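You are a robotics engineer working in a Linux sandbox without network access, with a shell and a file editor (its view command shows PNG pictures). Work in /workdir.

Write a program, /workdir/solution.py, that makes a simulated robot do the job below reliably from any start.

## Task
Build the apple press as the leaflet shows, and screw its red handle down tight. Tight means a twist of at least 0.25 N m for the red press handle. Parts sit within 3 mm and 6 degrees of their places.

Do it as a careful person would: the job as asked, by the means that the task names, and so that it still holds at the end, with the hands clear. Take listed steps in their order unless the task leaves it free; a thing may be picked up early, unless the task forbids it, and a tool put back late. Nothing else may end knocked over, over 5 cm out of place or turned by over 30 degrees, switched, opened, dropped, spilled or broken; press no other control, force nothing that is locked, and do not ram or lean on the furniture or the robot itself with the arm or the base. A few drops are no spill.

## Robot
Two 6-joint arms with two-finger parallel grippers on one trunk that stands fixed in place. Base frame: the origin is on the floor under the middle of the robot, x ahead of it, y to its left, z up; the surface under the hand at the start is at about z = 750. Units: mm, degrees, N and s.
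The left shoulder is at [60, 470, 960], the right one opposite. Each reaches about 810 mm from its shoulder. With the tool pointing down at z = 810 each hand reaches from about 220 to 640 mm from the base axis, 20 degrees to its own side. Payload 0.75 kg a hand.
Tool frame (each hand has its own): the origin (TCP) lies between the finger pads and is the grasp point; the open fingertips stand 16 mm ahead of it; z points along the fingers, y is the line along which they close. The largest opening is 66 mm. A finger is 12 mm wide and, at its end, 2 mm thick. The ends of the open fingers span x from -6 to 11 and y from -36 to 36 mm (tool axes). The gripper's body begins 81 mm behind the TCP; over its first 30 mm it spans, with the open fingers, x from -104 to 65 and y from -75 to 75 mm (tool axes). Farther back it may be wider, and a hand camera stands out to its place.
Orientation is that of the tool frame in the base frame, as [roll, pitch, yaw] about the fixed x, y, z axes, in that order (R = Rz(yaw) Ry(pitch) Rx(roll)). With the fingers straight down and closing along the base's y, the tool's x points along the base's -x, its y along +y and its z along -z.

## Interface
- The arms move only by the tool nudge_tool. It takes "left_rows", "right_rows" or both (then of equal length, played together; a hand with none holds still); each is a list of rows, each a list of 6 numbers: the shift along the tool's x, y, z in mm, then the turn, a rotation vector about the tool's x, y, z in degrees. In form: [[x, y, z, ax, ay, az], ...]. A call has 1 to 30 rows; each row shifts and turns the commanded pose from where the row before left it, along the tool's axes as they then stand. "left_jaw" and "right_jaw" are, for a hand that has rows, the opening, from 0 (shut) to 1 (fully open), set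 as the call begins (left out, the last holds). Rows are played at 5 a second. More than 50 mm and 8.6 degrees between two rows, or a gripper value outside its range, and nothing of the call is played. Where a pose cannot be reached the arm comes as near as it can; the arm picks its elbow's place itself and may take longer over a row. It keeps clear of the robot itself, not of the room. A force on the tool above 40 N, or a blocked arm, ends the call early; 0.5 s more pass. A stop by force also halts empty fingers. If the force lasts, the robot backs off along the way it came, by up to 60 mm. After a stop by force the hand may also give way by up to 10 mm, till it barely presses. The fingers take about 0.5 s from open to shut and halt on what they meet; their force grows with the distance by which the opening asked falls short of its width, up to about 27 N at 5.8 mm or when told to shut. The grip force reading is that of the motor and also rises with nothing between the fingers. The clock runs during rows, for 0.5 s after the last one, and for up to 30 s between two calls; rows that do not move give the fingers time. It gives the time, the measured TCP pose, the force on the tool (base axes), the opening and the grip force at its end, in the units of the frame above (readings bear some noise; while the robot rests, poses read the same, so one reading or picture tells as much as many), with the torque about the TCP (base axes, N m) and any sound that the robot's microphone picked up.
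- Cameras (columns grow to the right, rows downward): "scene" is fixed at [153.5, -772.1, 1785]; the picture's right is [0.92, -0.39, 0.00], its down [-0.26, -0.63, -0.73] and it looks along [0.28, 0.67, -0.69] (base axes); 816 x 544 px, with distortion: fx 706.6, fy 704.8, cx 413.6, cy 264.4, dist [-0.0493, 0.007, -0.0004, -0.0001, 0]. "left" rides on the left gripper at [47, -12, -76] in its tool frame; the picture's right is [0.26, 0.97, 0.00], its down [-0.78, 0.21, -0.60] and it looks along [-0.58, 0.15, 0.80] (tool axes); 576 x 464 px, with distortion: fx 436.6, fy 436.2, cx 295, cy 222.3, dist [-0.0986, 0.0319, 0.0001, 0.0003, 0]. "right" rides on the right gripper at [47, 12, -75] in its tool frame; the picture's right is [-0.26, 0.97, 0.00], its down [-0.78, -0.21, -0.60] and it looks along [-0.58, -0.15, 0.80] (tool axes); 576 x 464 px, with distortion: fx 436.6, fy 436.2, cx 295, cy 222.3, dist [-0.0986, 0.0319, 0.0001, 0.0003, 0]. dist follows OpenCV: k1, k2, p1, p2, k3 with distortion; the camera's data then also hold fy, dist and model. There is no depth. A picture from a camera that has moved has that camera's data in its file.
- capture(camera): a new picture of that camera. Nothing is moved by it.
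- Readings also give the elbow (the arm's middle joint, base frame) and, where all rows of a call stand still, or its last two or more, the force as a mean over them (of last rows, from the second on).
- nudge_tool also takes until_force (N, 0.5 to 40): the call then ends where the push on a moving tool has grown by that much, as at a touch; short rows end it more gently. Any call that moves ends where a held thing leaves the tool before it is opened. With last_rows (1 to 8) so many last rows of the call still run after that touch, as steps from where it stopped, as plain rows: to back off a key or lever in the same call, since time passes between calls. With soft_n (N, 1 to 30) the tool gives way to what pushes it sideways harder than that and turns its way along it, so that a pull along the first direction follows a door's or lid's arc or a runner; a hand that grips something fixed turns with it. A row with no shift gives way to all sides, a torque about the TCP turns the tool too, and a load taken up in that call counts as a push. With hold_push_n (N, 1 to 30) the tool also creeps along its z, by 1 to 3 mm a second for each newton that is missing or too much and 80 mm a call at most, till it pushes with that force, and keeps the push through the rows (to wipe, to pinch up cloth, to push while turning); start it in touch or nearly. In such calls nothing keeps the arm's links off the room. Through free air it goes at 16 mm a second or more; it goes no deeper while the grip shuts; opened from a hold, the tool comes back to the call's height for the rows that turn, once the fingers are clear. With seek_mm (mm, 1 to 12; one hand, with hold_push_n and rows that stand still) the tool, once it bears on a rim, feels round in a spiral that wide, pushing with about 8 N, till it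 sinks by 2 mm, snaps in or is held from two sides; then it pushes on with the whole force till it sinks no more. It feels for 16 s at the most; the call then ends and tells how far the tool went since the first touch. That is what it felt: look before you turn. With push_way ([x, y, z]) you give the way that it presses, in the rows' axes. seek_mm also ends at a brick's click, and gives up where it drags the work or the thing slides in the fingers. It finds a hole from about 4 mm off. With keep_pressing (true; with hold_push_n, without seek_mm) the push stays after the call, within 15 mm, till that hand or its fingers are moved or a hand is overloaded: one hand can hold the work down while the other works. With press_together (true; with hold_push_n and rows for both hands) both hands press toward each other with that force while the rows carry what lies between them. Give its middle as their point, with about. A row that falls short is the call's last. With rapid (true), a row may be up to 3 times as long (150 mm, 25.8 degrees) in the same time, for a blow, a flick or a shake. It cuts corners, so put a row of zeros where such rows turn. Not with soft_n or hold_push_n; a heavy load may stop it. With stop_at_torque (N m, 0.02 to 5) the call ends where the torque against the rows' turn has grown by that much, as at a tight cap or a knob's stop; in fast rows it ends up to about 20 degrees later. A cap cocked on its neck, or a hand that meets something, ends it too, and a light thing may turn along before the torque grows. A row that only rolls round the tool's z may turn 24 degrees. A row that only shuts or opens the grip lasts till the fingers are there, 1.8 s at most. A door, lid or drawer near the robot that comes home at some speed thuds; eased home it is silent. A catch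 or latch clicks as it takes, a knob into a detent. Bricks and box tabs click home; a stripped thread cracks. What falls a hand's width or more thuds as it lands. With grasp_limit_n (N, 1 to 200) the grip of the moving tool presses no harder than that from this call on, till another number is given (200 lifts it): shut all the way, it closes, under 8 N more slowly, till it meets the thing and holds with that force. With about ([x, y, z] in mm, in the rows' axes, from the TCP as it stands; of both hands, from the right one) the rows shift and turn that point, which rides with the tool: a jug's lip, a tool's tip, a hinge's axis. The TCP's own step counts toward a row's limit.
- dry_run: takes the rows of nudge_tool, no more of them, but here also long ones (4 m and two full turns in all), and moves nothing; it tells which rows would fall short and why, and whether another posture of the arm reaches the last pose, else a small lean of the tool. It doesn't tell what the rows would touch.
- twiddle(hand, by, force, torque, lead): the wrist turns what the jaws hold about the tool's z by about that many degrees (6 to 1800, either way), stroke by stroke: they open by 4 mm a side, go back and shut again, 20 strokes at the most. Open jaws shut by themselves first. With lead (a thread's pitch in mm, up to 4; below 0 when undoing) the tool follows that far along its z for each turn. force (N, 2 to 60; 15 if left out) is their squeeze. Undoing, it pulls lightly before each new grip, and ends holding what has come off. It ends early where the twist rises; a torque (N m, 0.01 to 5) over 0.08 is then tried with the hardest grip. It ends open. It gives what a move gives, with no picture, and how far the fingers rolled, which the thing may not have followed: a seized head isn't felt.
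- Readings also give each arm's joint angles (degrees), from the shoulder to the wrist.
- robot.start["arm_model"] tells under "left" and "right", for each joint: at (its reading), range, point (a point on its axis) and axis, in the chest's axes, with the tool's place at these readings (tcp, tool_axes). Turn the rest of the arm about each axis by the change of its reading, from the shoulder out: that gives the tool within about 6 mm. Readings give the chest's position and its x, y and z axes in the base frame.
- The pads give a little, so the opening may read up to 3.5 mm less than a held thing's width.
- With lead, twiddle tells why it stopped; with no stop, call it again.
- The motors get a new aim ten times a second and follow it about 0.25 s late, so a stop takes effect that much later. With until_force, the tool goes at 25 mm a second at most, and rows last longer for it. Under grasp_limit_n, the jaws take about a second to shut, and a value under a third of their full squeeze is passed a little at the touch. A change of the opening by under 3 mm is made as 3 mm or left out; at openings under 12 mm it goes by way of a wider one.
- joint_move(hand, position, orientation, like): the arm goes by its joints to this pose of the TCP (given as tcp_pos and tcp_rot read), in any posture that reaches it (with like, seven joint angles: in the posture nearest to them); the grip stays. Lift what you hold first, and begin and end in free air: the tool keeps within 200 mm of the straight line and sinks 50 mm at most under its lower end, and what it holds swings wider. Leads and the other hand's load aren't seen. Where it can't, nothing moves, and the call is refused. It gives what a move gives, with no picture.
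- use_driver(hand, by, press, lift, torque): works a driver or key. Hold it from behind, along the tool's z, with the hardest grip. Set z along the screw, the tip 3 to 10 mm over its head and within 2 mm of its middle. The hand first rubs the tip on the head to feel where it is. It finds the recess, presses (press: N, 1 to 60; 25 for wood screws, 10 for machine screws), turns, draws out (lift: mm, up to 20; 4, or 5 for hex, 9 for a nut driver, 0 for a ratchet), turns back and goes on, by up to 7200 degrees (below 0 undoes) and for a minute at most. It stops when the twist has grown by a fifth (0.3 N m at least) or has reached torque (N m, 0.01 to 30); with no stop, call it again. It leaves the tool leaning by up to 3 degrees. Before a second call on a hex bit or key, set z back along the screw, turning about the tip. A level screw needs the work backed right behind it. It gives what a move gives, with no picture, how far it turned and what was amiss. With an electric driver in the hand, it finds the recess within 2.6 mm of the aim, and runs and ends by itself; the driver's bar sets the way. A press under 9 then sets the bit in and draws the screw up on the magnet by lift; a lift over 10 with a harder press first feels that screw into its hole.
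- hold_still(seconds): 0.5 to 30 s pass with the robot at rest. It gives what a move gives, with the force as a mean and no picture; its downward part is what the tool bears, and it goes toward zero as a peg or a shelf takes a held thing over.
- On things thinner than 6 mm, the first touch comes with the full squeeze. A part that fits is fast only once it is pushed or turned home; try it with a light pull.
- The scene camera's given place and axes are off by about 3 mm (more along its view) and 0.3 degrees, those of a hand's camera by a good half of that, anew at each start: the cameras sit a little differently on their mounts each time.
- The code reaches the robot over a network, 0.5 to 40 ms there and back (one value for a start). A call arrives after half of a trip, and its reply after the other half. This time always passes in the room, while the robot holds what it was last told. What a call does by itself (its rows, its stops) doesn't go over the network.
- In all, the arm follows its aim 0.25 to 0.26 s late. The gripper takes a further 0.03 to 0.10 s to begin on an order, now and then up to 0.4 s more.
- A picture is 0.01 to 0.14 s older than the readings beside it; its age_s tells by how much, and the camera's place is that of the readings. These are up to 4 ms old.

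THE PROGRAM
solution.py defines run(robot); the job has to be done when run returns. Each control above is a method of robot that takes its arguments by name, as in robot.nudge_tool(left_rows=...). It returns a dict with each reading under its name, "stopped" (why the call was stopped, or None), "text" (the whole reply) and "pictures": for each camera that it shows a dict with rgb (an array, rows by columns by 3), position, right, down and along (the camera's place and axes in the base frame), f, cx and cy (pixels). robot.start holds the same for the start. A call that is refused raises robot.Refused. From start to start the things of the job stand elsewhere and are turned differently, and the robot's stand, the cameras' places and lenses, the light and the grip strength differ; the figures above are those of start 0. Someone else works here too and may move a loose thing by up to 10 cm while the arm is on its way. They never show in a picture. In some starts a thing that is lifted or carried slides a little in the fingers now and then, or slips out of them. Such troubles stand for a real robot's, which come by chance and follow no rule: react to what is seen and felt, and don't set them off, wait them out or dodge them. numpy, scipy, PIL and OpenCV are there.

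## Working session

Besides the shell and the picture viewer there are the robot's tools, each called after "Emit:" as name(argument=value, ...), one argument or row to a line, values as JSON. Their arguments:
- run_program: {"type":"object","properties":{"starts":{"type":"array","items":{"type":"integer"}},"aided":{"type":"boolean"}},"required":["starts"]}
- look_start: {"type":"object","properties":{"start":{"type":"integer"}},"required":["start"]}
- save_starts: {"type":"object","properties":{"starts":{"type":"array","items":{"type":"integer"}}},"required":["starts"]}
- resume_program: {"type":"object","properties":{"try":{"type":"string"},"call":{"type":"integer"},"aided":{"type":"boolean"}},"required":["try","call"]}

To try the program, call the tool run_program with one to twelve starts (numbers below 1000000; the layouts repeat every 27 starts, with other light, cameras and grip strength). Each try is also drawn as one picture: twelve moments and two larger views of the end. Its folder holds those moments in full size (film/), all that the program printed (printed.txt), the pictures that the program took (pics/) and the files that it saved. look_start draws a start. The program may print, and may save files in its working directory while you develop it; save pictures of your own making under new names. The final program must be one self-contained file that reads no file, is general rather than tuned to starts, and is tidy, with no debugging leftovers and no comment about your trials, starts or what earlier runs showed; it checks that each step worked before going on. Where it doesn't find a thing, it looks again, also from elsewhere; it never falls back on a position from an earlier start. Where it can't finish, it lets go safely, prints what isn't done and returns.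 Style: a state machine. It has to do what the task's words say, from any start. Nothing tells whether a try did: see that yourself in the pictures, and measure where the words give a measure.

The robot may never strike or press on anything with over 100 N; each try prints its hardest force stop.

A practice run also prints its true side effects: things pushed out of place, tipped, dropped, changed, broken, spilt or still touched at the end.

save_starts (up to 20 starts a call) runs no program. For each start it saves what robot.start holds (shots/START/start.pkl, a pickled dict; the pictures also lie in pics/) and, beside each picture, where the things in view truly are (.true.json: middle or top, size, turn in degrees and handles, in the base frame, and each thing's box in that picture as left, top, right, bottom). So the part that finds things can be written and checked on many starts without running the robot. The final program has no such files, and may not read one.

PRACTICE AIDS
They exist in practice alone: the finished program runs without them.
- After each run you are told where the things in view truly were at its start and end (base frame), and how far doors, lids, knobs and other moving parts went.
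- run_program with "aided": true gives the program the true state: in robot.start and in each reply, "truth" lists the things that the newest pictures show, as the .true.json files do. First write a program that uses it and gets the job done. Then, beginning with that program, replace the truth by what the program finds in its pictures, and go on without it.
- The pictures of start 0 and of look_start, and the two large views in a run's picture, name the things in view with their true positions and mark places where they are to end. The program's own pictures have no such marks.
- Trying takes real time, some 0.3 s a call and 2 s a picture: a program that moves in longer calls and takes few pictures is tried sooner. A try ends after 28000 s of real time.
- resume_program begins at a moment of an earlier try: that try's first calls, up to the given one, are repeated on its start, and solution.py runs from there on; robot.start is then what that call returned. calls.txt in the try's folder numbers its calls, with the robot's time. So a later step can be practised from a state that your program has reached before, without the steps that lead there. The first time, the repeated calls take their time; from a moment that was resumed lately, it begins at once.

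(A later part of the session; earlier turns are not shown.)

```bash
cd /workdir && cat src/a_geom.py src/b_parts.py
```

```text
"""Builds the apple press: pan, slotted floor, twelve staves, hoop, piston, washer, handle."""
import itertools
from collections import namedtuple

import cv2
import numpy as np
from numpy.linalg import inv, norm
from scipy.sparse.csgraph import dijkstra
from scipy.spatial import ConvexHull
from scipy.spatial.transform import Rotation

# ---------------------------------------------------------------- poses (4 x 4, mm and degrees)

UP = np.array([0.0, 0.0, 1.0])
RAD = np.pi / 180


def pose(p=(0, 0, 0), R=None):
    T = np.eye(4)
    T[:3, 3] = p
    if R is not None:
        T[:3, :3] = R
    return T


def shift(x=0.0, y=0.0, z=0.0):
    return pose((x, y, z))


def turn(axis, degrees):
    c, s = np.cos(degrees * RAD), np.sin(degrees * RAD)
    i, j = {'x': (1, 2), 'y': (2, 0), 'z': (0, 1)}[axis]
    T = np.tile(np.eye(4), np.shape(degrees) + (1, 1))
    T[..., i, i] = T[..., j, j] = c
    T[..., i, j], T[..., j, i] = -s, s
    return T


def apply(T, points):
    if T.ndim == 2:
        return np.asarray(points) @ T[:3, :3].T + T[:3, 3]
    return points @ np.swapaxes(T[..., :3, :3], -1, -2) + T[..., None, :3, 3]


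def unit(v):
    return v / np.maximum(norm(v, axis=-1, keepdims=True), 1e-9)


def skew(v):
    return np.array([[0, -v[2], v[1]], [v[2], 0, -v[0]], [-v[1], v[0], 0]])


def small(d):
    """The pose of a twist: three shifts in mm and a rotation vector in degrees."""
    return pose(d[:3], cv2.Rodrigues(np.array(d[3:], float) * RAD)[0])


def twist(T):
    return np.r_[T[:3, 3], Rotation.from_matrix(T[:3, :3]).as_rotvec(degrees=True)]


def adjoint(T):
    """Carries a small twist from the frame T into T's parent frame."""
    A = np.zeros((6, 6))
    A[:3, :3] = A[3:, 3:] = T[:3, :3]
    A[:3, 3:] = skew(T[:3, 3]) @ T[:3, :3] * RAD
    return A


def blend(A, B, s):
    return A @ small(s * twist(inv(A) @ B))


def wrap(degrees, period=360.0):
    return (degrees + period / 2) % period - period / 2


def yaw_of(T):
    return np.arctan2(T[1, 0] - T[0, 1], T[0, 0] + T[1, 1]) / RAD


def tilt_of(T):
    return np.arccos(np.clip(T[2, 2], -1, 1)) / RAD


# ---------------------------------------------------------------- shapes

def circle(r, z, n=24):
    a = np.arange(n) * 2 * np.pi / n
    return np.c_[r * np.cos(a), r * np.sin(a), np.full(n, float(z))]


def rectangle(w, h, z, corner=0.0):
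    if not corner:
        return np.array([[w, h, 0], [-w, h, 0], [-w, -h, 0], [w, -h, 0]]) / 2 + [0, 0, z]
    arc = circle(corner, 0, 16)
    middles = rectangle(w - 2 * corner, h - 2 * corner, z)
    return np.vstack([m + arc[np.arange(4 * k, 4 * k + 5) % 16] for k, m in enumerate(middles)])


def box(x0, x1, y0, y1, z0, z1):
    return np.array(list(itertools.product((x0, x1), (y0, y1), (z0, z1))), float)


class Shape:
    """A body as convex solids (they hide and obstruct) and the edges that a camera sees."""

    def __init__(self, step=4.0):
        self.step = step
        self.planes, self.first, self.limbs, self.solids = np.zeros((0, 4)), [], [], []
        self.points, self.tangents, self.corners = (np.zeros((0, 3)) for _ in range(3))

    def solid(self, *corners):
        corners = np.vstack(corners)
        hull = ConvexHull(corners)
        self.first.append(len(self.planes))
        self.planes = np.vstack([self.planes, np.unique(hull.equations.round(4), axis=0)])
        self.solids.append(corners[hull.vertices])
        self.corners = np.vstack(self.solids)
        self.middle = (self.corners.min(axis=0) + self.corners.max(axis=0)) / 2
        self.radius = norm(self.corners - self.middle, axis=1).max()
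        return self

    def edge(self, points, tangents):
        self.points = np.vstack([self.points, points])
        self.tangents = np.vstack([self.tangents, unit(np.broadcast_to(tangents, points.shape))])
        return self

    def line(self, a, b):
        a, b = np.asarray(a, float), np.asarray(b, float)
        n = max(1, round(norm(b - a) / self.step))
        return self.edge(a + (np.arange(n)[:, None] + 0.5) / n * (b - a), b - a)

    def loop(self, corners):
        for a, b in zip(corners, np.roll(corners, -1, axis=0)):
            self.line(a, b)
        return self

    def rim(self, r, z):
        points = circle(r, z, max(16, round(2 * np.pi * r / self.step)))
        return self.edge(points, np.cross(UP, points))

    def sides(self, low, high):
        for a, b in zip(low, high):
            self.line(a, b)
        return self

    def rod(self, r0, z0, r1, z1, T=np.eye(4)):
        """A round side whose ends are no edges."""
        self.limbs.append((r0, z0, r1, z1, T))
        return self.solid(apply(T, circle(r0, z0)), apply(T, circle(r1, z1)))

    def drum(self, r, z0, z1, top=None):
        top = r if top is None else top
        return self.rim(r, z0).rim(top, z1).rod(r, z0, top, z1)

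    def ring(self, r, bore, z0, z1):
        self.rim(r, z0).rim(r, z1).rim(bore, z0).rim(bore, z1).limbs.append((r, z0, r, z1, np.eye(4)))
        rings = [circle(r, z0), circle(r, z1), circle(bore * 1.009, z0), circle(bore * 1.009, z1)]
        for k in range(24):
            self.solid(*[ring[[k - 1, k]] for ring in rings])
        return self

    def outline(self, eye):
        """Points and tangents of all edges, with the limbs of round sides as seen from eye."""
        points, tangents = [self.points], [self.tangents]
        for r0, z0, r1, z1, T in self.limbs:
            x, y, z = (eye - T[:3, 3]) @ T[:3, :3]
            r = r0 + (r1 - r0) * (z - z0) / (z1 - z0)
            if abs(r) >= np.hypot(x, y):
                continue
            n = max(1, round((z1 - z0) / self.step))
            for a in np.arctan2(y, x) + np.array([1, -1]) * np.arccos(r / np.hypot(x, y)):
                low, high = apply(T, [[r0 * np.cos(a), r0 * np.sin(a), z0], [r1 * np.cos(a), r1 * np.sin(a), z1]])
                points.append(low + (np.arange(n)[:, None] + 0.5) / n * (high - low))
                tangents.append(np.tile(unit(high - low), (n, 1)))
        return np.vstack(points), np.vstack(tangents)

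    def distance(self, points):
        heights = points @ self.planes[:, :3].T + self.planes[:, 3]
        return np.maximum.reduceat(heights, self.first, axis=1).min(axis=1)

    def hides(self, eye, points, grow):
        """Which points lie behind the solids, each grown by grow mm, as seen from eye."""
        way = points - eye
        nearest = np.clip(way @ (self.middle - eye) / (way ** 2).sum(axis=1), 0, 1)
        hidden = norm(eye + nearest[:, None] * way - self.middle, axis=1) < self.radius + 2 * abs(grow)
        if hidden.any():
            rate = way[hidden] @ self.planes[:, :3].T
            rate[np.abs(rate) < 1e-9] = 1e-9
            at = (grow - self.planes[:, :3] @ eye - self.planes[:, 3]) / rate
            enter = np.maximum.reduceat(np.where(rate < 0, at, 0.0), self.first, axis=1)
            leave = np.minimum.reduceat(np.where(rate > 0, at, 1.0), self.first, axis=1)
            hidden[hidden] = (np.maximum(enter, 0) < np.minimum(leave, 1)).any(axis=1)
        return hidden


# ---------------------------------------------------------------- the kit (z = 0 under each part)

TABLE, MAT = 750.0, 12.0
SPINDLE, COLLAR = 170.6, 62.3
SLOTS = [turn('z', 30 * k) @ shift(52.0) for k in range(12)]
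HOLES = [shift(55 * i - 27.5, 45 * j - 112.5) for j in range(6) for i in range(2)]
RACK = 18.0
SEATS = {'pan': 30.0, 'floor': 34.0, 'stave': 34.0, 'hoop': 113.0, 'piston': 64.0, 'washer': 146.0,
         'handle': 156.0}


def mat_shape():
    low, high = rectangle(340, 846, -MAT), rectangle(340, 846, 0)
    return Shape(12).solid(low, high).loop(high)


def stand_shape():
    foot, top = rectangle(162, 162, 0.8, 25.2), rectangle(155.7, 155.7, 11.2, 22.7)
    low, high = rectangle(18.2, 18.2, 30), rectangle(18.2, 18.2, 57.3)
    shape = Shape().solid(foot, top).loop(foot).loop(top).drum(66.3, 11.2, 30, 58.3)
    shape.solid(low, high, rectangle(11, 11, COLLAR)).loop(low).loop(high).sides(low, high)
    return shape.rod(5.8, COLLAR, 5.8, SPINDLE - 2.2).rod(5.8, SPINDLE - 2.2, 3.85, SPINDLE).rim(3.85, SPINDLE)


def rack_shape():
    top = rectangle(84.2, 269.2, RACK, 12.2)
    shape = Shape().solid(rectangle(84.2, 269.2, 0, 12.2), top).loop(top)
    for hole in HOLES:
        shape.loop(apply(hole, rectangle(11.5, 23.6, RACK)))
    return shape


def stave_shape(shape=None, T=np.eye(4)):
    foot, low, high, top = (apply(T, rectangle(*r)) for r in ((4.6, 16.6, 0), (8, 20, 2.2), (8, 20, 87.8), (4.6, 16.6, 90)))
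    return (shape or Shape(3)).solid(foot, low, high, top).loop(foot).loop(low).loop(high).loop(top).sides(low, high)


def full_rack_shape():
    shape = rack_shape()
    for hole in HOLES:
        stave_shape(shape, hole)
    return shape


def pan_shape():
    shape = Shape().ring(80, 76.3, 3.6, 20).solid(circle(80, 0), circle(80, 3.6)).loop(rectangle(18.6, 18.6, 3.6))
    lower = np.abs(np.hypot(*shape.points[:, :2].T) - 80) < 0.1
    shape.points[lower & (shape.points[:, 2] < 4), 2] = 0
    for y in (-11.2, -9.7, 9.7, 11.2):
        shape.line((80, y, 19), (107.5, y, 19))
    return shape.solid(box(79, 107.5, -11.2, 11.2, 4, 19))


def floor_shape():
    shape = Shape(3).drum(65.7, 0, 16).drum(17.4, 16, 30).loop(rectangle(18.6, 18.6, 30))
    for slot in SLOTS:
        shape.loop(apply(slot, rectangle(10.65, 22.7, 16)))
    return shape


def handle_shape():
    shape = Shape(2.5).rim(14.4, 0).rod(14.4, 0, 14.4, 27).rim(14.2, 27.6).solid(circle(14.2, 27), circle(5, 30))
    for way in (90, -90):
        T = shift(z=23.3) @ turn('y', way)
        shape.rod(5.2, 13, 5.2, 45, T).rod(5.2, 45, 3.9, 48.4, T).rod(3.9, 48.4, 1.0, 50, T)
    return shape


# A way to hold a part: the tool's pose in the part's frame, the width between the fingers,
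# how good it is, and how high over its place the part has to be let go.
Hold = namedtuple('Hold', 'T width merit drop')


def grips(width, lowest, leans, across=0.0, merit=0.0, drop=0.0):
    """Holds from above. The fingers close along the part's x axis, turned by across, and reach down to lowest."""
    found = []
    for lean, roll in itertools.product(leans, (0, 180)):
        T = turn('z', across + 90) @ turn('y', 180 + lean) @ turn('z', roll) @ shift(-2.5, 0, -8)
        tips = apply(T, [[-6, 0, 16], [11, 0, 16]])
        found.append(Hold(shift(z=lowest - tips[:, 2].min()) @ T, width, merit - 0.03 * abs(lean), drop))
    return found


def wall_grips(r, bore, top, lowest, leans):
    """Holds on a round wall; the inner finger spans a chord of it."""
    found = []
    flanks = np.linspace([[-5, 0, 16], [10, 0, 16]], [[-9, 0, -48], [24, 0, -48]], 64).reshape(-1, 3)
    for hold in grips(r - bore, lowest, leans):
        inside = apply(hold.T, flanks)
        ends = np.percentile(inside[inside[:, 2] < top, 1], (0, 100))
        chord = np.sqrt(bore ** 2 - (np.ptp(ends) / 2) ** 2)
        found.append(hold._replace(T=shift((r + chord) / 2, -ends.mean()) @ hold.T, width=round(r - chord)))
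    return found


class Kind:
    """A kind of part: its shape, its colour at some points inside it, and how it can be held."""

    def __init__(self, shape, colour, core, period, kg=0.0, holds=(), sides=15):
        self.shape, self.colour, self.core = shape, colour, np.array(core, float)
        self.period, self.kg, self.holds, self.sides = period, kg, holds, sides


# Colours are ranges of log(red / green) and log(green / blue).
MAT_HUE = np.array([-0.155, -0.12])
GREY, BLUE, GREEN = (-0.1, 0.09, -0.09, 0.1), (-0.7, -0.08, -0.6, -0.06), (-1.2, -0.1, 0.05, 1.0)
WOOD, BRASS, RED = (0.09, 0.6, 0.12, 0.9), (0.0, 0.55, 0.42, 3.0), (0.5, 3.0, -0.4, 0.45)
LEANS = (0, 12, 22, 32, 42, 52, -12, -22, -32, -42, -52)
ROUND = 0

KINDS = {
    'mat': Kind(mat_shape(), BLUE, [(x, y, 0) for x in (-155, 0, 155) for y in np.linspace(-408, 408, 9)], 180),
    'stand': Kind(stand_shape(), GREEN, np.vstack([circle(40, 27, 8), rectangle(120, 120, 9)]), 90),
    'rack': Kind(rack_shape(), BLUE, [], 180),
    'full rack': Kind(full_rack_shape(), WOOD, [apply(T, (0, 0, z)) for T in HOLES for z in (45, 75)], 180),
    'pan': Kind(pan_shape(), GREY, np.vstack([circle(30, 4, 6), circle(60, 4, 10)]), 360, 0.15,
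                wall_grips(80, 76.3, 20, 6, LEANS + (62, -62))),
    'floor': Kind(floor_shape(), GREY, np.vstack([circle(30, 16, 6), circle(60, 12, 10)]), 90, 0.15,
                  grips(34.8, 17.5, (46, 52, 58, -46, -52, -58))),
    'stave': Kind(stave_shape(), WOOD, [(0, y, z) for y in (-5, 5) for z in (25, 45, 65, 82)], 180, 0.01,
                  grips(8, 68, LEANS) + grips(20, 77.5, LEANS, across=90, merit=-2.5, drop=10), 180),
    'hoop': Kind(Shape().ring(61.8, 43.2, 0, 19.3), GREY, circle(52.5, 19, 16), ROUND, 0.15,
                 wall_grips(61.8, 43.2, 19.3, 3, LEANS + (62, -62))),
    'piston': Kind(Shape(3).drum(42, 0, 9).drum(12.85, 9, 82).rim(6.35, 82), GREEN,
                   np.vstack([circle(30, 8, 8), [(0, 0, z) for z in (30, 50, 70)]]), ROUND, 0.1,
                   grips(25.7, 60, LEANS + (62, -62))),
    'washer': Kind(Shape(2).drum(16, 0, 10).rim(7.4, 10), BRASS, circle(11.5, 8, 8), ROUND, 0.04,
                   grips(32, 1.5, LEANS)),
    'handle': Kind(handle_shape(), RED, [(x, 0, 23) for x in (-42, -30, -18, 0, 18, 30, 42)] + [(0, 0, 10)], 180, 0.04,
                   grips(28.8, 6, LEANS, across=90), 180),
}
```

```bash
cd /workdir && cat src/c_vision.py src/d_kinematics.py src/e_belief.py
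```

```text
# ---------------------------------------------------------------- fitting shapes to pictures

class Picture:
    """A camera picture, its edges, and its projection (points in the camera's frame)."""
    BINS = 12

    def __init__(self, data):
        self.rgb = np.ascontiguousarray(data['rgb'])
        self.height, self.width = self.rgb.shape[:2]
        self.focal = np.array([data['f'], data.get('fy', data['f'])])
        self.centre = np.array([data['cx'], data['cy']])
        self.dist = np.array(data.get('dist', np.zeros(5)), float)
        axes = np.array([data['right'], data['down'], data['along']], float).T
        self.told = pose(data['position'], Rotation.from_matrix(axes).as_matrix())
        self.smooth = cv2.GaussianBlur(self.rgb.astype(np.float32), (0, 0), 0.9)
        self.gx = cv2.Sobel(self.smooth, cv2.CV_32F, 1, 0, scale=1 / 8)
        self.gy = cv2.Sobel(self.smooth, cv2.CV_32F, 0, 1, scale=1 / 8)
        xx, yy, xy = (self.gx ** 2).mean(2), (self.gy ** 2).mean(2), (self.gx * self.gy).mean(2)
        strength = np.sqrt((xx + yy + np.hypot(xx - yy, 2 * xy)) / 2)
        angle = np.arctan2(2 * xy, xx - yy) / 2
        self.cast = np.zeros(2)
        self.faint = max(0.7, 2.3 * float(np.median(strength)))
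        nx, ny = 64 * strength * np.cos(angle), 64 * strength * np.sin(angle)
        edges = cv2.Canny(nx.astype(np.int16), ny.astype(np.int16), 64 * self.faint,
                          64 * 1.7 * self.faint, L2gradient=True) > 0
        self.gaps = np.empty((self.BINS, self.height, self.width), np.uint8)
        for b in range(self.BINS):
            alike = edges & (np.abs(wrap(angle / RAD - b * 180 / self.BINS, 180)) < 17)
            gap = cv2.distanceTransform((~alike).astype(np.uint8), cv2.DIST_L2, 5)
            self.gaps[b] = np.minimum(gap * 4, 255)

    def project(self, points):
        x, y = (points[..., :2] / np.maximum(points[..., 2:], 1.0)).T
        k1, k2, p1, p2, k3 = self.dist
        r2 = np.minimum(x * x + y * y, 1.5)
        gain = 1 + r2 * (k1 + r2 * (k2 + r2 * k3))
        u = x * gain + 2 * p1 * x * y + p2 * (r2 + 2 * x * x)
        v = y * gain + 2 * p2 * x * y + p1 * (r2 + 2 * y * y)
        return np.array([u, v]).T * self.focal + self.centre

    def rays(self, pixels):
        K = np.array([[self.focal[0], 0, self.centre[0]], [0, self.focal[1], self.centre[1]], [0, 0, 1]])
        flat = cv2.undistortPoints(np.array(pixels, float).reshape(-1, 1, 2), K, self.dist)[:, 0]
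        return np.c_[flat, np.ones(len(flat))]

    def inside(self, pixels, margin=3):
        return ((pixels >= margin) & (pixels < np.array([self.width, self.height]) - margin - 1)).all(-1)

    def hues(self):
        """log(red / green) and log(green / blue), less the camera's colour cast."""
        return -np.diff(np.log(self.smooth + 8), axis=2) - self.cast

    def paint(self, colour, known=()):
        """A map of where the picture has this colour, without the known bodies."""
        a, b = np.moveaxis(self.hues(), 2, 0)
        mask = ((a > colour[0]) & (a < colour[1]) & (b > colour[2]) & (b < colour[3])).astype(np.float32)
        for shape, T, _ in known:
            for corners in shape.solids:
                corners = apply(T, corners)
                if corners[:, 2].min() > 15:
                    cv2.fillConvexPoly(mask, cv2.convexHull(self.project(corners).round().astype(np.int32)), 0)
        return cv2.GaussianBlur(mask, (0, 0), 1.0)

    def share(self, paint, points):
        """For each row of points, the share of them that shows the paint."""
        pixels = self.project(points.reshape(-1, 3))
        seen = self.inside(pixels) & (points[..., 2].ravel() > 15)
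        u, v = np.where(seen, pixels.T + 0.5, 0).astype(int)
        return (paint[v, u] * seen).reshape(points.shape[:-1]).mean(axis=-1)

    @staticmethod
    def sample(image, pixels):
        pixels = pixels.astype(np.float32)
        return cv2.remap(image, pixels[..., 0], pixels[..., 1], cv2.INTER_LINEAR,
                         borderMode=cv2.BORDER_REPLICATE)


class Contour:
    """The visible edges of a shape at the pose T in a picture, and how they move with the pose."""

    def __init__(self, picture, shape, T, others=()):
        eye = inv(T)[:3, 3]
        points, tangents = shape.outline(eye)
        seen = apply(T, points)
        keep = (seen[:, 2] > 15) & picture.inside(picture.project(seen))
        for other, place, grow in [(shape, T, -0.25)] + list(others):
            if keep.any():
                back = inv(place)
                keep[keep] = ~other.hides(back[:3, 3], apply(back, seen[keep]), grow)
        self.picture, self.points, self.tangents = picture, points[keep], tangents[keep]
        self.place(T)
        long = self.length > 0.25 * picture.focal[0] / apply(T, self.points)[:, 2]
        self.points, self.tangents = self.points[long], self.tangents[long]
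        self.place(T)

    def __len__(self):
        return len(self.points)

    def place(self, T):
        project, seen = self.picture.project, apply(T, self.points)
        self.pixels = project(seen)
        along = project(seen + self.tangents @ T[:3, :3].T) - self.pixels
        self.length = norm(along, axis=1)
        self.normals = unit(along)[:, ::-1] * [1, -1]
        self.motion = np.empty((len(seen), 2, 6))
        for k, axis in enumerate(np.eye(3)):
            for column, step in ((k, axis), (k + 3, np.cross(axis, self.points) * RAD)):
                self.motion[:, :, column] = 20 * (project(seen + 0.05 * step @ T[:3, :3].T) - self.pixels)
        self.across = np.einsum('ni,nik->nk', self.normals, self.motion)

    def match(self, twists, scale):
        """For each twist of the pose, the share of the contour that lies on a like edge."""
        picture = self.picture
        some = slice(None, None, 1 + len(self) // 220)
        bins = np.round(np.arctan2(self.normals[some, 1], self.normals[some, 0]) / np.pi * picture.BINS)
        at = self.pixels[some, :, None] + self.motion[some] @ twists.T + 0.5
        u = np.clip(at[:, 0], 0, picture.width - 1).astype(int)
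        v = np.clip(at[:, 1], 0, picture.height - 1).astype(int)
        gaps = picture.gaps[bins.astype(int)[:, None] % picture.BINS, v, u]
        return np.exp(-0.5 * (np.arange(256) / 4 / scale) ** 2)[gaps].mean(axis=0)

    def offsets(self, scale):
        """The way to the likeliest edge along each normal (pixels), and its weight."""
        steps = np.arange(-np.ceil(2.5 * scale) - 1, np.ceil(2.5 * scale) + 1.1, 0.5)
        along = self.normals[:, None, ::-1] * [1, -1]
        at = self.pixels[:, None] + steps[:, None] * self.normals[:, None]
        slope = 0
        for aside in (-1.5, 0, 1.5):
            gx, gy = (Picture.sample(g, at + aside * along) for g in (self.picture.gx, self.picture.gy))
            slope = slope + (gx * self.normals[:, None, :1] + gy * self.normals[:, None, 1:]) / 3
        power = np.sqrt((slope ** 2).mean(axis=2))
        left, mid, right = power[:, :-2], power[:, 1:-1], power[:, 2:]
        peak = (mid >= left) & (mid > right)
        where = steps[1:-1] + 0.25 * (right - left) / np.maximum(2 * mid - left - right, 1e-6) * peak
        clear = mid ** 3 / (mid ** 3 + (1.1 * self.picture.faint) ** 3)
        weight = peak * clear * np.exp(-0.5 * (where / scale) ** 2)
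        best = (weight * mid ** 0.3).argmax(axis=1)
        rows = np.arange(len(self))
        return where[rows, best], weight[rows, best]


class Fit:
    """A shape's pose in a picture, refined from a guess under a normal prior about T0."""
    NOISE = 0.5

    def __init__(self, picture, shape, T0, prior, others, guess, scales=(2.5, 1.8, 1.2, 1.0, 1.0)):
        self.T, self.score, self.merit, self.count = guess, 0.0, -1.0, 0
        self.contour = contour = Contour(picture, shape, guess, others)
        if len(contour) < 8:
            return
        stiffness = inv(prior)
        for scale in scales:
            offset, weight = contour.offsets(scale)
            weighted = contour.across.T * weight / self.NOISE ** 2 / max(1.0, weight.sum() / 40)
            self.information, pull = weighted @ contour.across, weighted @ offset
            off = twist(inv(T0) @ self.T)
            step = np.linalg.solve(self.information + stiffness, pull - stiffness @ off)
            self.T = self.T @ small(step)
            contour.place(self.T)
        self.off = twist(inv(T0) @ self.T)
        self.surprise = self.off @ stiffness @ self.off
        self.weight = contour.offsets(1.0)[1]
        self.score, self.count = self.weight.mean(), len(contour)
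        self.merit = self.score - 0.004 * self.surprise


def search(picture, shape, T0, prior, others, rng):
    """The best fit within the prior: annealed sampling on the edge map, then refinement."""
    contour = Contour(picture, shape, T0, others)
    if len(contour) < 8:
        return Fit(picture, shape, T0, prior, others, T0)
    root, stiffness = np.linalg.cholesky(prior), inv(prior)
    metric = contour.across.T @ contour.across / len(contour)
    extents = np.sqrt(np.maximum(np.linalg.eigvalsh(root.T @ metric @ root), 0))
    scale = 1.5
    while np.prod(np.maximum(1, 2.2 * extents / scale)) > 2500:
        scale *= 1.25
    twists = 1.2 * rng.standard_normal((5000, 6)) @ root.T
    twists[0] = 0
    while True:
        merit = contour.match(twists, scale) - 0.004 * ((twists @ stiffness) * twists).sum(axis=1)
        ranked, best = twists[np.argsort(-merit)[:400]], []
        while len(ranked) and len(best) < 12:
            best.append(ranked[0])
            apart = ranked - ranked[0]
            ranked = ranked[((apart @ metric) * apart).sum(axis=1) > (0.8 * scale) ** 2]
        if scale < 1.2:
            break
        jitter = np.linalg.cholesky(inv(stiffness + metric / (0.45 * scale) ** 2))
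        twists = np.repeat(best, 130, axis=0)
        twists += rng.standard_normal(twists.shape) @ jitter.T * (np.arange(len(twists)) % 130 > 0)[:, None]
        scale /= 1.4
    fits = [Fit(picture, shape, T0, prior, others, T0 @ small(d)) for d in best[:4]]
    first = max(fits, key=lambda fit: fit.merit)
    return Fit(picture, shape, T0, prior, others, first.T, (1.5, 1.0, 1.0))


def scan(picture, view, kind, rests, area, others, rng):
    """Looks for a part all over an area of the room (view: room to camera), lying as in rests.

    Gives (merit, pose in the room) of the best places, best first.
    """
    paint = picture.paint(kind.colour, [body for body in others if body[0].radius < 400])
    step = float(np.clip(kind.shape.radius / 12, 3, 8))
    grid = np.stack(np.meshgrid(np.arange(*area[:2], step), np.arange(*area[2:], step), [0.0]), -1).reshape(-1, 3)
    shares = np.array([picture.share(paint, apply(view, grid[:, None] + apply(rest, kind.core))) for rest in rests])
    around = np.stack(np.meshgrid(*[np.arange(-24, 24.1, 2.0)] * 2, [0.0]), -1).reshape(-1, 3)
    seeds = []
    while len(seeds) < 240 and shares.max() > 0.3:
        r, g = np.unravel_index(shares.argmax(), shares.shape)
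        shares[r, np.abs(grid - grid[g]).max(axis=1) < 36] = 0
        W = pose(grid[g]) @ rests[r]
        contour = Contour(picture, kind.shape, view @ W, others)
        if len(contour) >= 12:
            scale = max(1.5, 2 * picture.focal[0] / (view @ W)[2, 3])
            merits = (contour.match(np.c_[around @ W[:3, :3], 0 * around], scale)
                      + 0.5 * picture.share(paint, apply(view, around[:, None] + apply(W, kind.core))))
            seeds.append((merits.max(), pose(around[merits.argmax()]) @ W))
    found = []
    for _, W in sorted(seeds, key=lambda seed: -seed[0])[:6]:
        level = adjoint(pose(R=W[:3, :3].T))
        prior = level @ np.diag(np.square([4, 4, 1.5, 1, 1, 6])) @ level.T
        fit = search(picture, kind.shape, view @ W, prior, others, rng)
        found.append((fit.score + 0.5 * picture.share(paint, apply(fit.T, kind.core)), inv(view) @ fit.T))
    return sorted(found, key=lambda place: -place[0])


# ---------------------------------------------------------------- how the arms are built

SHOULDERS = {'left': np.array([60.0, 470.0, 960.0]), 'right': np.array([60.0, -470.0, 960.0])}
SIGNS = {'left': np.array([-1, 1, 1, -1, 1, -1]), 'right': np.ones(6)}
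AXES = 'zyyzyz'
LINKS = [(0, 0, 0), (0, 0, 0), (60, 0, 300), (0, 0, 300), (0, 0, 0), (0, 0, 0)]
HAND = 200.0
LOWEST = np.array([-110.0, -90, 24, -175, -105, -175])
HIGHEST = np.array([110.0, 70, 172, 175, 126, 175])
WIDEST = 66.0
MASSES = [(1, (20, 0, 200), 0.8), (2, (0, 0, 130), 0.35), (3, (0, 0, -50), 0.4),
          (4, (0, 0, 45), 0.12), (5, (-25, 0, -100), 0.6)]


def frames(side, q):
    """The frames of the six links at the joint angles q; the last is the tool's."""
    T, links = pose(SHOULDERS[side]), []
    for j, (axis, link) in enumerate(zip(AXES, LINKS)):
        T = T @ pose(link) @ turn(axis, q[..., j])
        links.append(T)
    links[-1] = T @ shift(z=HAND)
    return np.stack(links, axis=-3)


def tool_at(side, q):
    return frames(side, q)[..., 5, :, :]


def joints_for(side, T, flip):
    """The joint angles for tool poses T with the wrist bent down or, with flip, up; NaN if too far."""
    wrist = T[..., :3, 3] - HAND * T[..., :3, 2] - SHOULDERS[side]
    upper, fore, kink = np.hypot(60, 300), 300.0, np.arctan2(60, 300)
    bend = ((wrist ** 2).sum(axis=-1) - upper ** 2 - fore ** 2) / (2 * upper * fore)
    bend = np.arccos(np.where(np.abs(bend) < 1, bend, np.nan))
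    lean = (np.arctan2(np.hypot(wrist[..., 0], wrist[..., 1]), wrist[..., 2])
            - np.arctan2(fore * np.sin(bend), upper + fore * np.cos(bend)))
    waist = np.arctan2(wrist[..., 1], wrist[..., 0])
    M = turn('y', -(lean + bend) / RAD) @ turn('z', -waist / RAD) @ T
    s = np.where(flip, -1, 1)
    angles = (waist, lean - kink, bend + kink, np.arctan2(s * M[..., 1, 2], s * M[..., 0, 2]),
              s * np.arccos(np.clip(M[..., 2, 2], -1, 1)), np.arctan2(s * M[..., 2, 1], -s * M[..., 2, 0]))
    return np.stack(np.broadcast_arrays(*angles), axis=-1) / RAD


def joints_like(side, T, like):
    """The joint angles for T that go on from the posture like, even past a joint's stop."""
    return like + wrap(joints_for(side, T, like[..., 4] < 0) - like)


def slack(q):
    """Degrees left to the nearest joint stop or straight joint; below 0 where q is out of reach."""
    room, bend = np.minimum(q - LOWEST, HIGHEST - q).min(axis=-1), np.abs(q[..., 4])
    motor_inward = np.clip((-np.cos(q[..., 5] * RAD) * np.sign(q[..., 4]) - 0.7) / 0.18, 0, 1)
    return np.nan_to_num(np.minimum(room, np.minimum(bend - 6, 128 - 40 * motor_inward - bend)), nan=-90.0)


def jacobian(links):
    """The tool's twist in its own frame for one degree of each joint."""
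    back = inv(links[5])
    return np.array([adjoint(back @ T)[:, 3 + 'xyz'.index(axis)] for T, axis in zip(links, AXES)]).T


def gravity_torques(links, loads):
    """N m on each joint from loads (link, point, kg)."""
    torques = np.zeros(6)
    axes = np.array([T[:3, 'xyz'.index(axis)] for T, axis in zip(links, AXES)])
    for link, point, mass in loads:
        levers = (apply(links[link], point) - links[:, :3, 3]) / 1000
        torques[:link + 1] += (axes * np.cross(levers, -9.81 * mass * UP)).sum(axis=1)[:link + 1]
    return torques


def finger_section(x0, x1, thick, z, sign):
    return np.array([[x0, 0, z], [x1, 0, z], [x1, sign * thick, z], [x0, sign * thick, z]], float)


def finger_shape(sign):
    """One finger as a camera sees it, its inner face at y = 0."""
    tip, neck, root, foot = (finger_section(*s, sign) for s in
                             ((0, 10, 2, 15), (-9, 24, 28, -48), (-24, 35, 36, -58), (-28, 33, 36, -81)))
    shape = Shape(3).solid(tip, neck).solid(neck, root, foot)
    return shape.line(tip[0], tip[1]).line(tip[0], neck[0]).line(tip[2], neck[2])


def finger_skin(sign):
    """Points all over one finger and its pad."""
    sections = np.array([[-6, 11, 3, 16], [-6, 13, 8.5, 0], [-10, 24, 28, -48], [-24, 35, 36, -58]])
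    skin = Shape()
    for z in (16, 11, 6, 0, -8, -16, -26, -37, -48, -58, -70):
        corners = finger_section(*[np.interp(-z, -sections[:, 3], s) for s in sections.T[:3]], z, sign)
        skin.step = 10 - z / 8
        skin.edge(corners, UP).loop(corners)
    return skin.points


FINGERS = {sign: finger_shape(sign) for sign in (1, -1)}
FINGER_SKINS = {sign: finger_skin(sign) for sign in (1, -1)}
LINK_SHAPES = {
    1: Shape().solid(box(-40, 40, -45, 45, -130, 110)).solid(box(-25, 25, -25, 25, 110, 270))
    .solid(box(-25, 90, -45, 45, 260, 335)),
    2: Shape().solid(box(-30, 30, -40, 40, 0, 325)),
    5: Shape().solid(box(-36, 36, -76, 76, -112, -81)).solid(box(-32, 32, -36, 36, -240, -112))
    .solid(box(30, 66, -28, 28, -100, -64)).solid(box(-112, -30, -25, 25, -155, -88))}
BALLS = {
    1: [(20, 0, z, 60) for z in (150, 230, 300)],
    2: [(0, 0, z, 48) for z in range(0, 301, 50)],
    5: [(x, y, -98 - 6 * (abs(y) < 20), 24) for x in (-22, 0, 22) for y in (-60, -36, -12, 12, 36, 60)]
    + [(0, 0, z, 45) for z in (-135, -170)] + [(52, y, -82, 24) for y in (-12, 12)]
    + [(-88, 0, -116, 36), (-75, 0, -140, 32), (-48, 0, -130, 26)]}
MOUNTS = {'left': small([47.0, -12.4, -75.3, -31.16, -23.98, 72.39]),
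          'right': small([47.3, 12.3, -74.9, -25.69, -33.39, 100.77])}


# ---------------------------------------------------------------- what is known of the world

class Belief:
    """A Kalman filter over the arms' hidden errors and the poses of cameras and things."""

    def __init__(self):
        self.P, self.nodes = np.zeros((0, 0)), []

    def add(self, node, spread):
        n = len(self.P)
        self.P = np.pad(self.P, (0, len(spread)))
        self.P[n:, n:] = np.diag(np.square(spread))
        self.nodes.append(node)
        return np.arange(n, len(self.P))

    def fade(self, rows, keep, spread):
        """Some errors keep a share of their values and take on new ones of this spread."""
        self.P[rows] *= np.reshape(keep, (-1, 1))
        self.P[:, rows] *= keep
        self.P[rows, rows] += np.square(spread)

    def relative(self, node, to):
        """The pose of node in the frame of another, and how it depends on the errors."""
        T = inv(to.pose()) @ node.pose()
        return T, node.sensitivity() - adjoint(inv(T)) @ to.sensitivity()

    def spread(self, node, to):
        H = self.relative(node, to)[1]
        return H @ self.P @ H.T

    def learn(self, H, prior, fit):
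        gain = self.P @ H.T @ inv(prior)
        self.P -= gain @ (prior - inv(inv(prior) + fit.information)) @ gain.T
        self.P = (self.P + self.P.T) / 2
        change = gain @ fit.off
        for node in self.nodes:
            node.correct(change[node.rows])


class Thing:
    """A part or a camera. Its pose T is given in its parent: a thing, an arm or, if None, the room."""

    def __init__(self, belief, name):
        self.belief, self.name, self.kind = belief, name, KINDS.get(name)
        self.parent, self.T, self.seated = None, None, False
        self.rows = belief.add(self, np.zeros(6))

    def put(self, parent, T, spread, frame=np.eye(4)):
        self.parent, self.T = parent, T
        self.belief.fade(self.rows, 0.0, 0.0)
        self.loosen(spread, frame)

    def loosen(self, spread, frame=np.eye(4)):
        """Adds to the doubt about the pose; spread is meant in a frame that is given in the thing's own."""
        root = adjoint(frame) * spread
        self.belief.P[np.ix_(self.rows, self.rows)] += root @ root.T

    def pose(self):
        return self.T if self.parent is None else self.parent.pose() @ self.T

    def sensitivity(self):
        if self.parent is None:
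            H = np.zeros((6, len(self.belief.P)))
        else:
            H = adjoint(inv(self.T)) @ self.parent.sensitivity()
        H[:, self.rows] += np.eye(6)
        return H

    def correct(self, change):
        if self.T is not None:
            self.T = self.T @ small(change)
```

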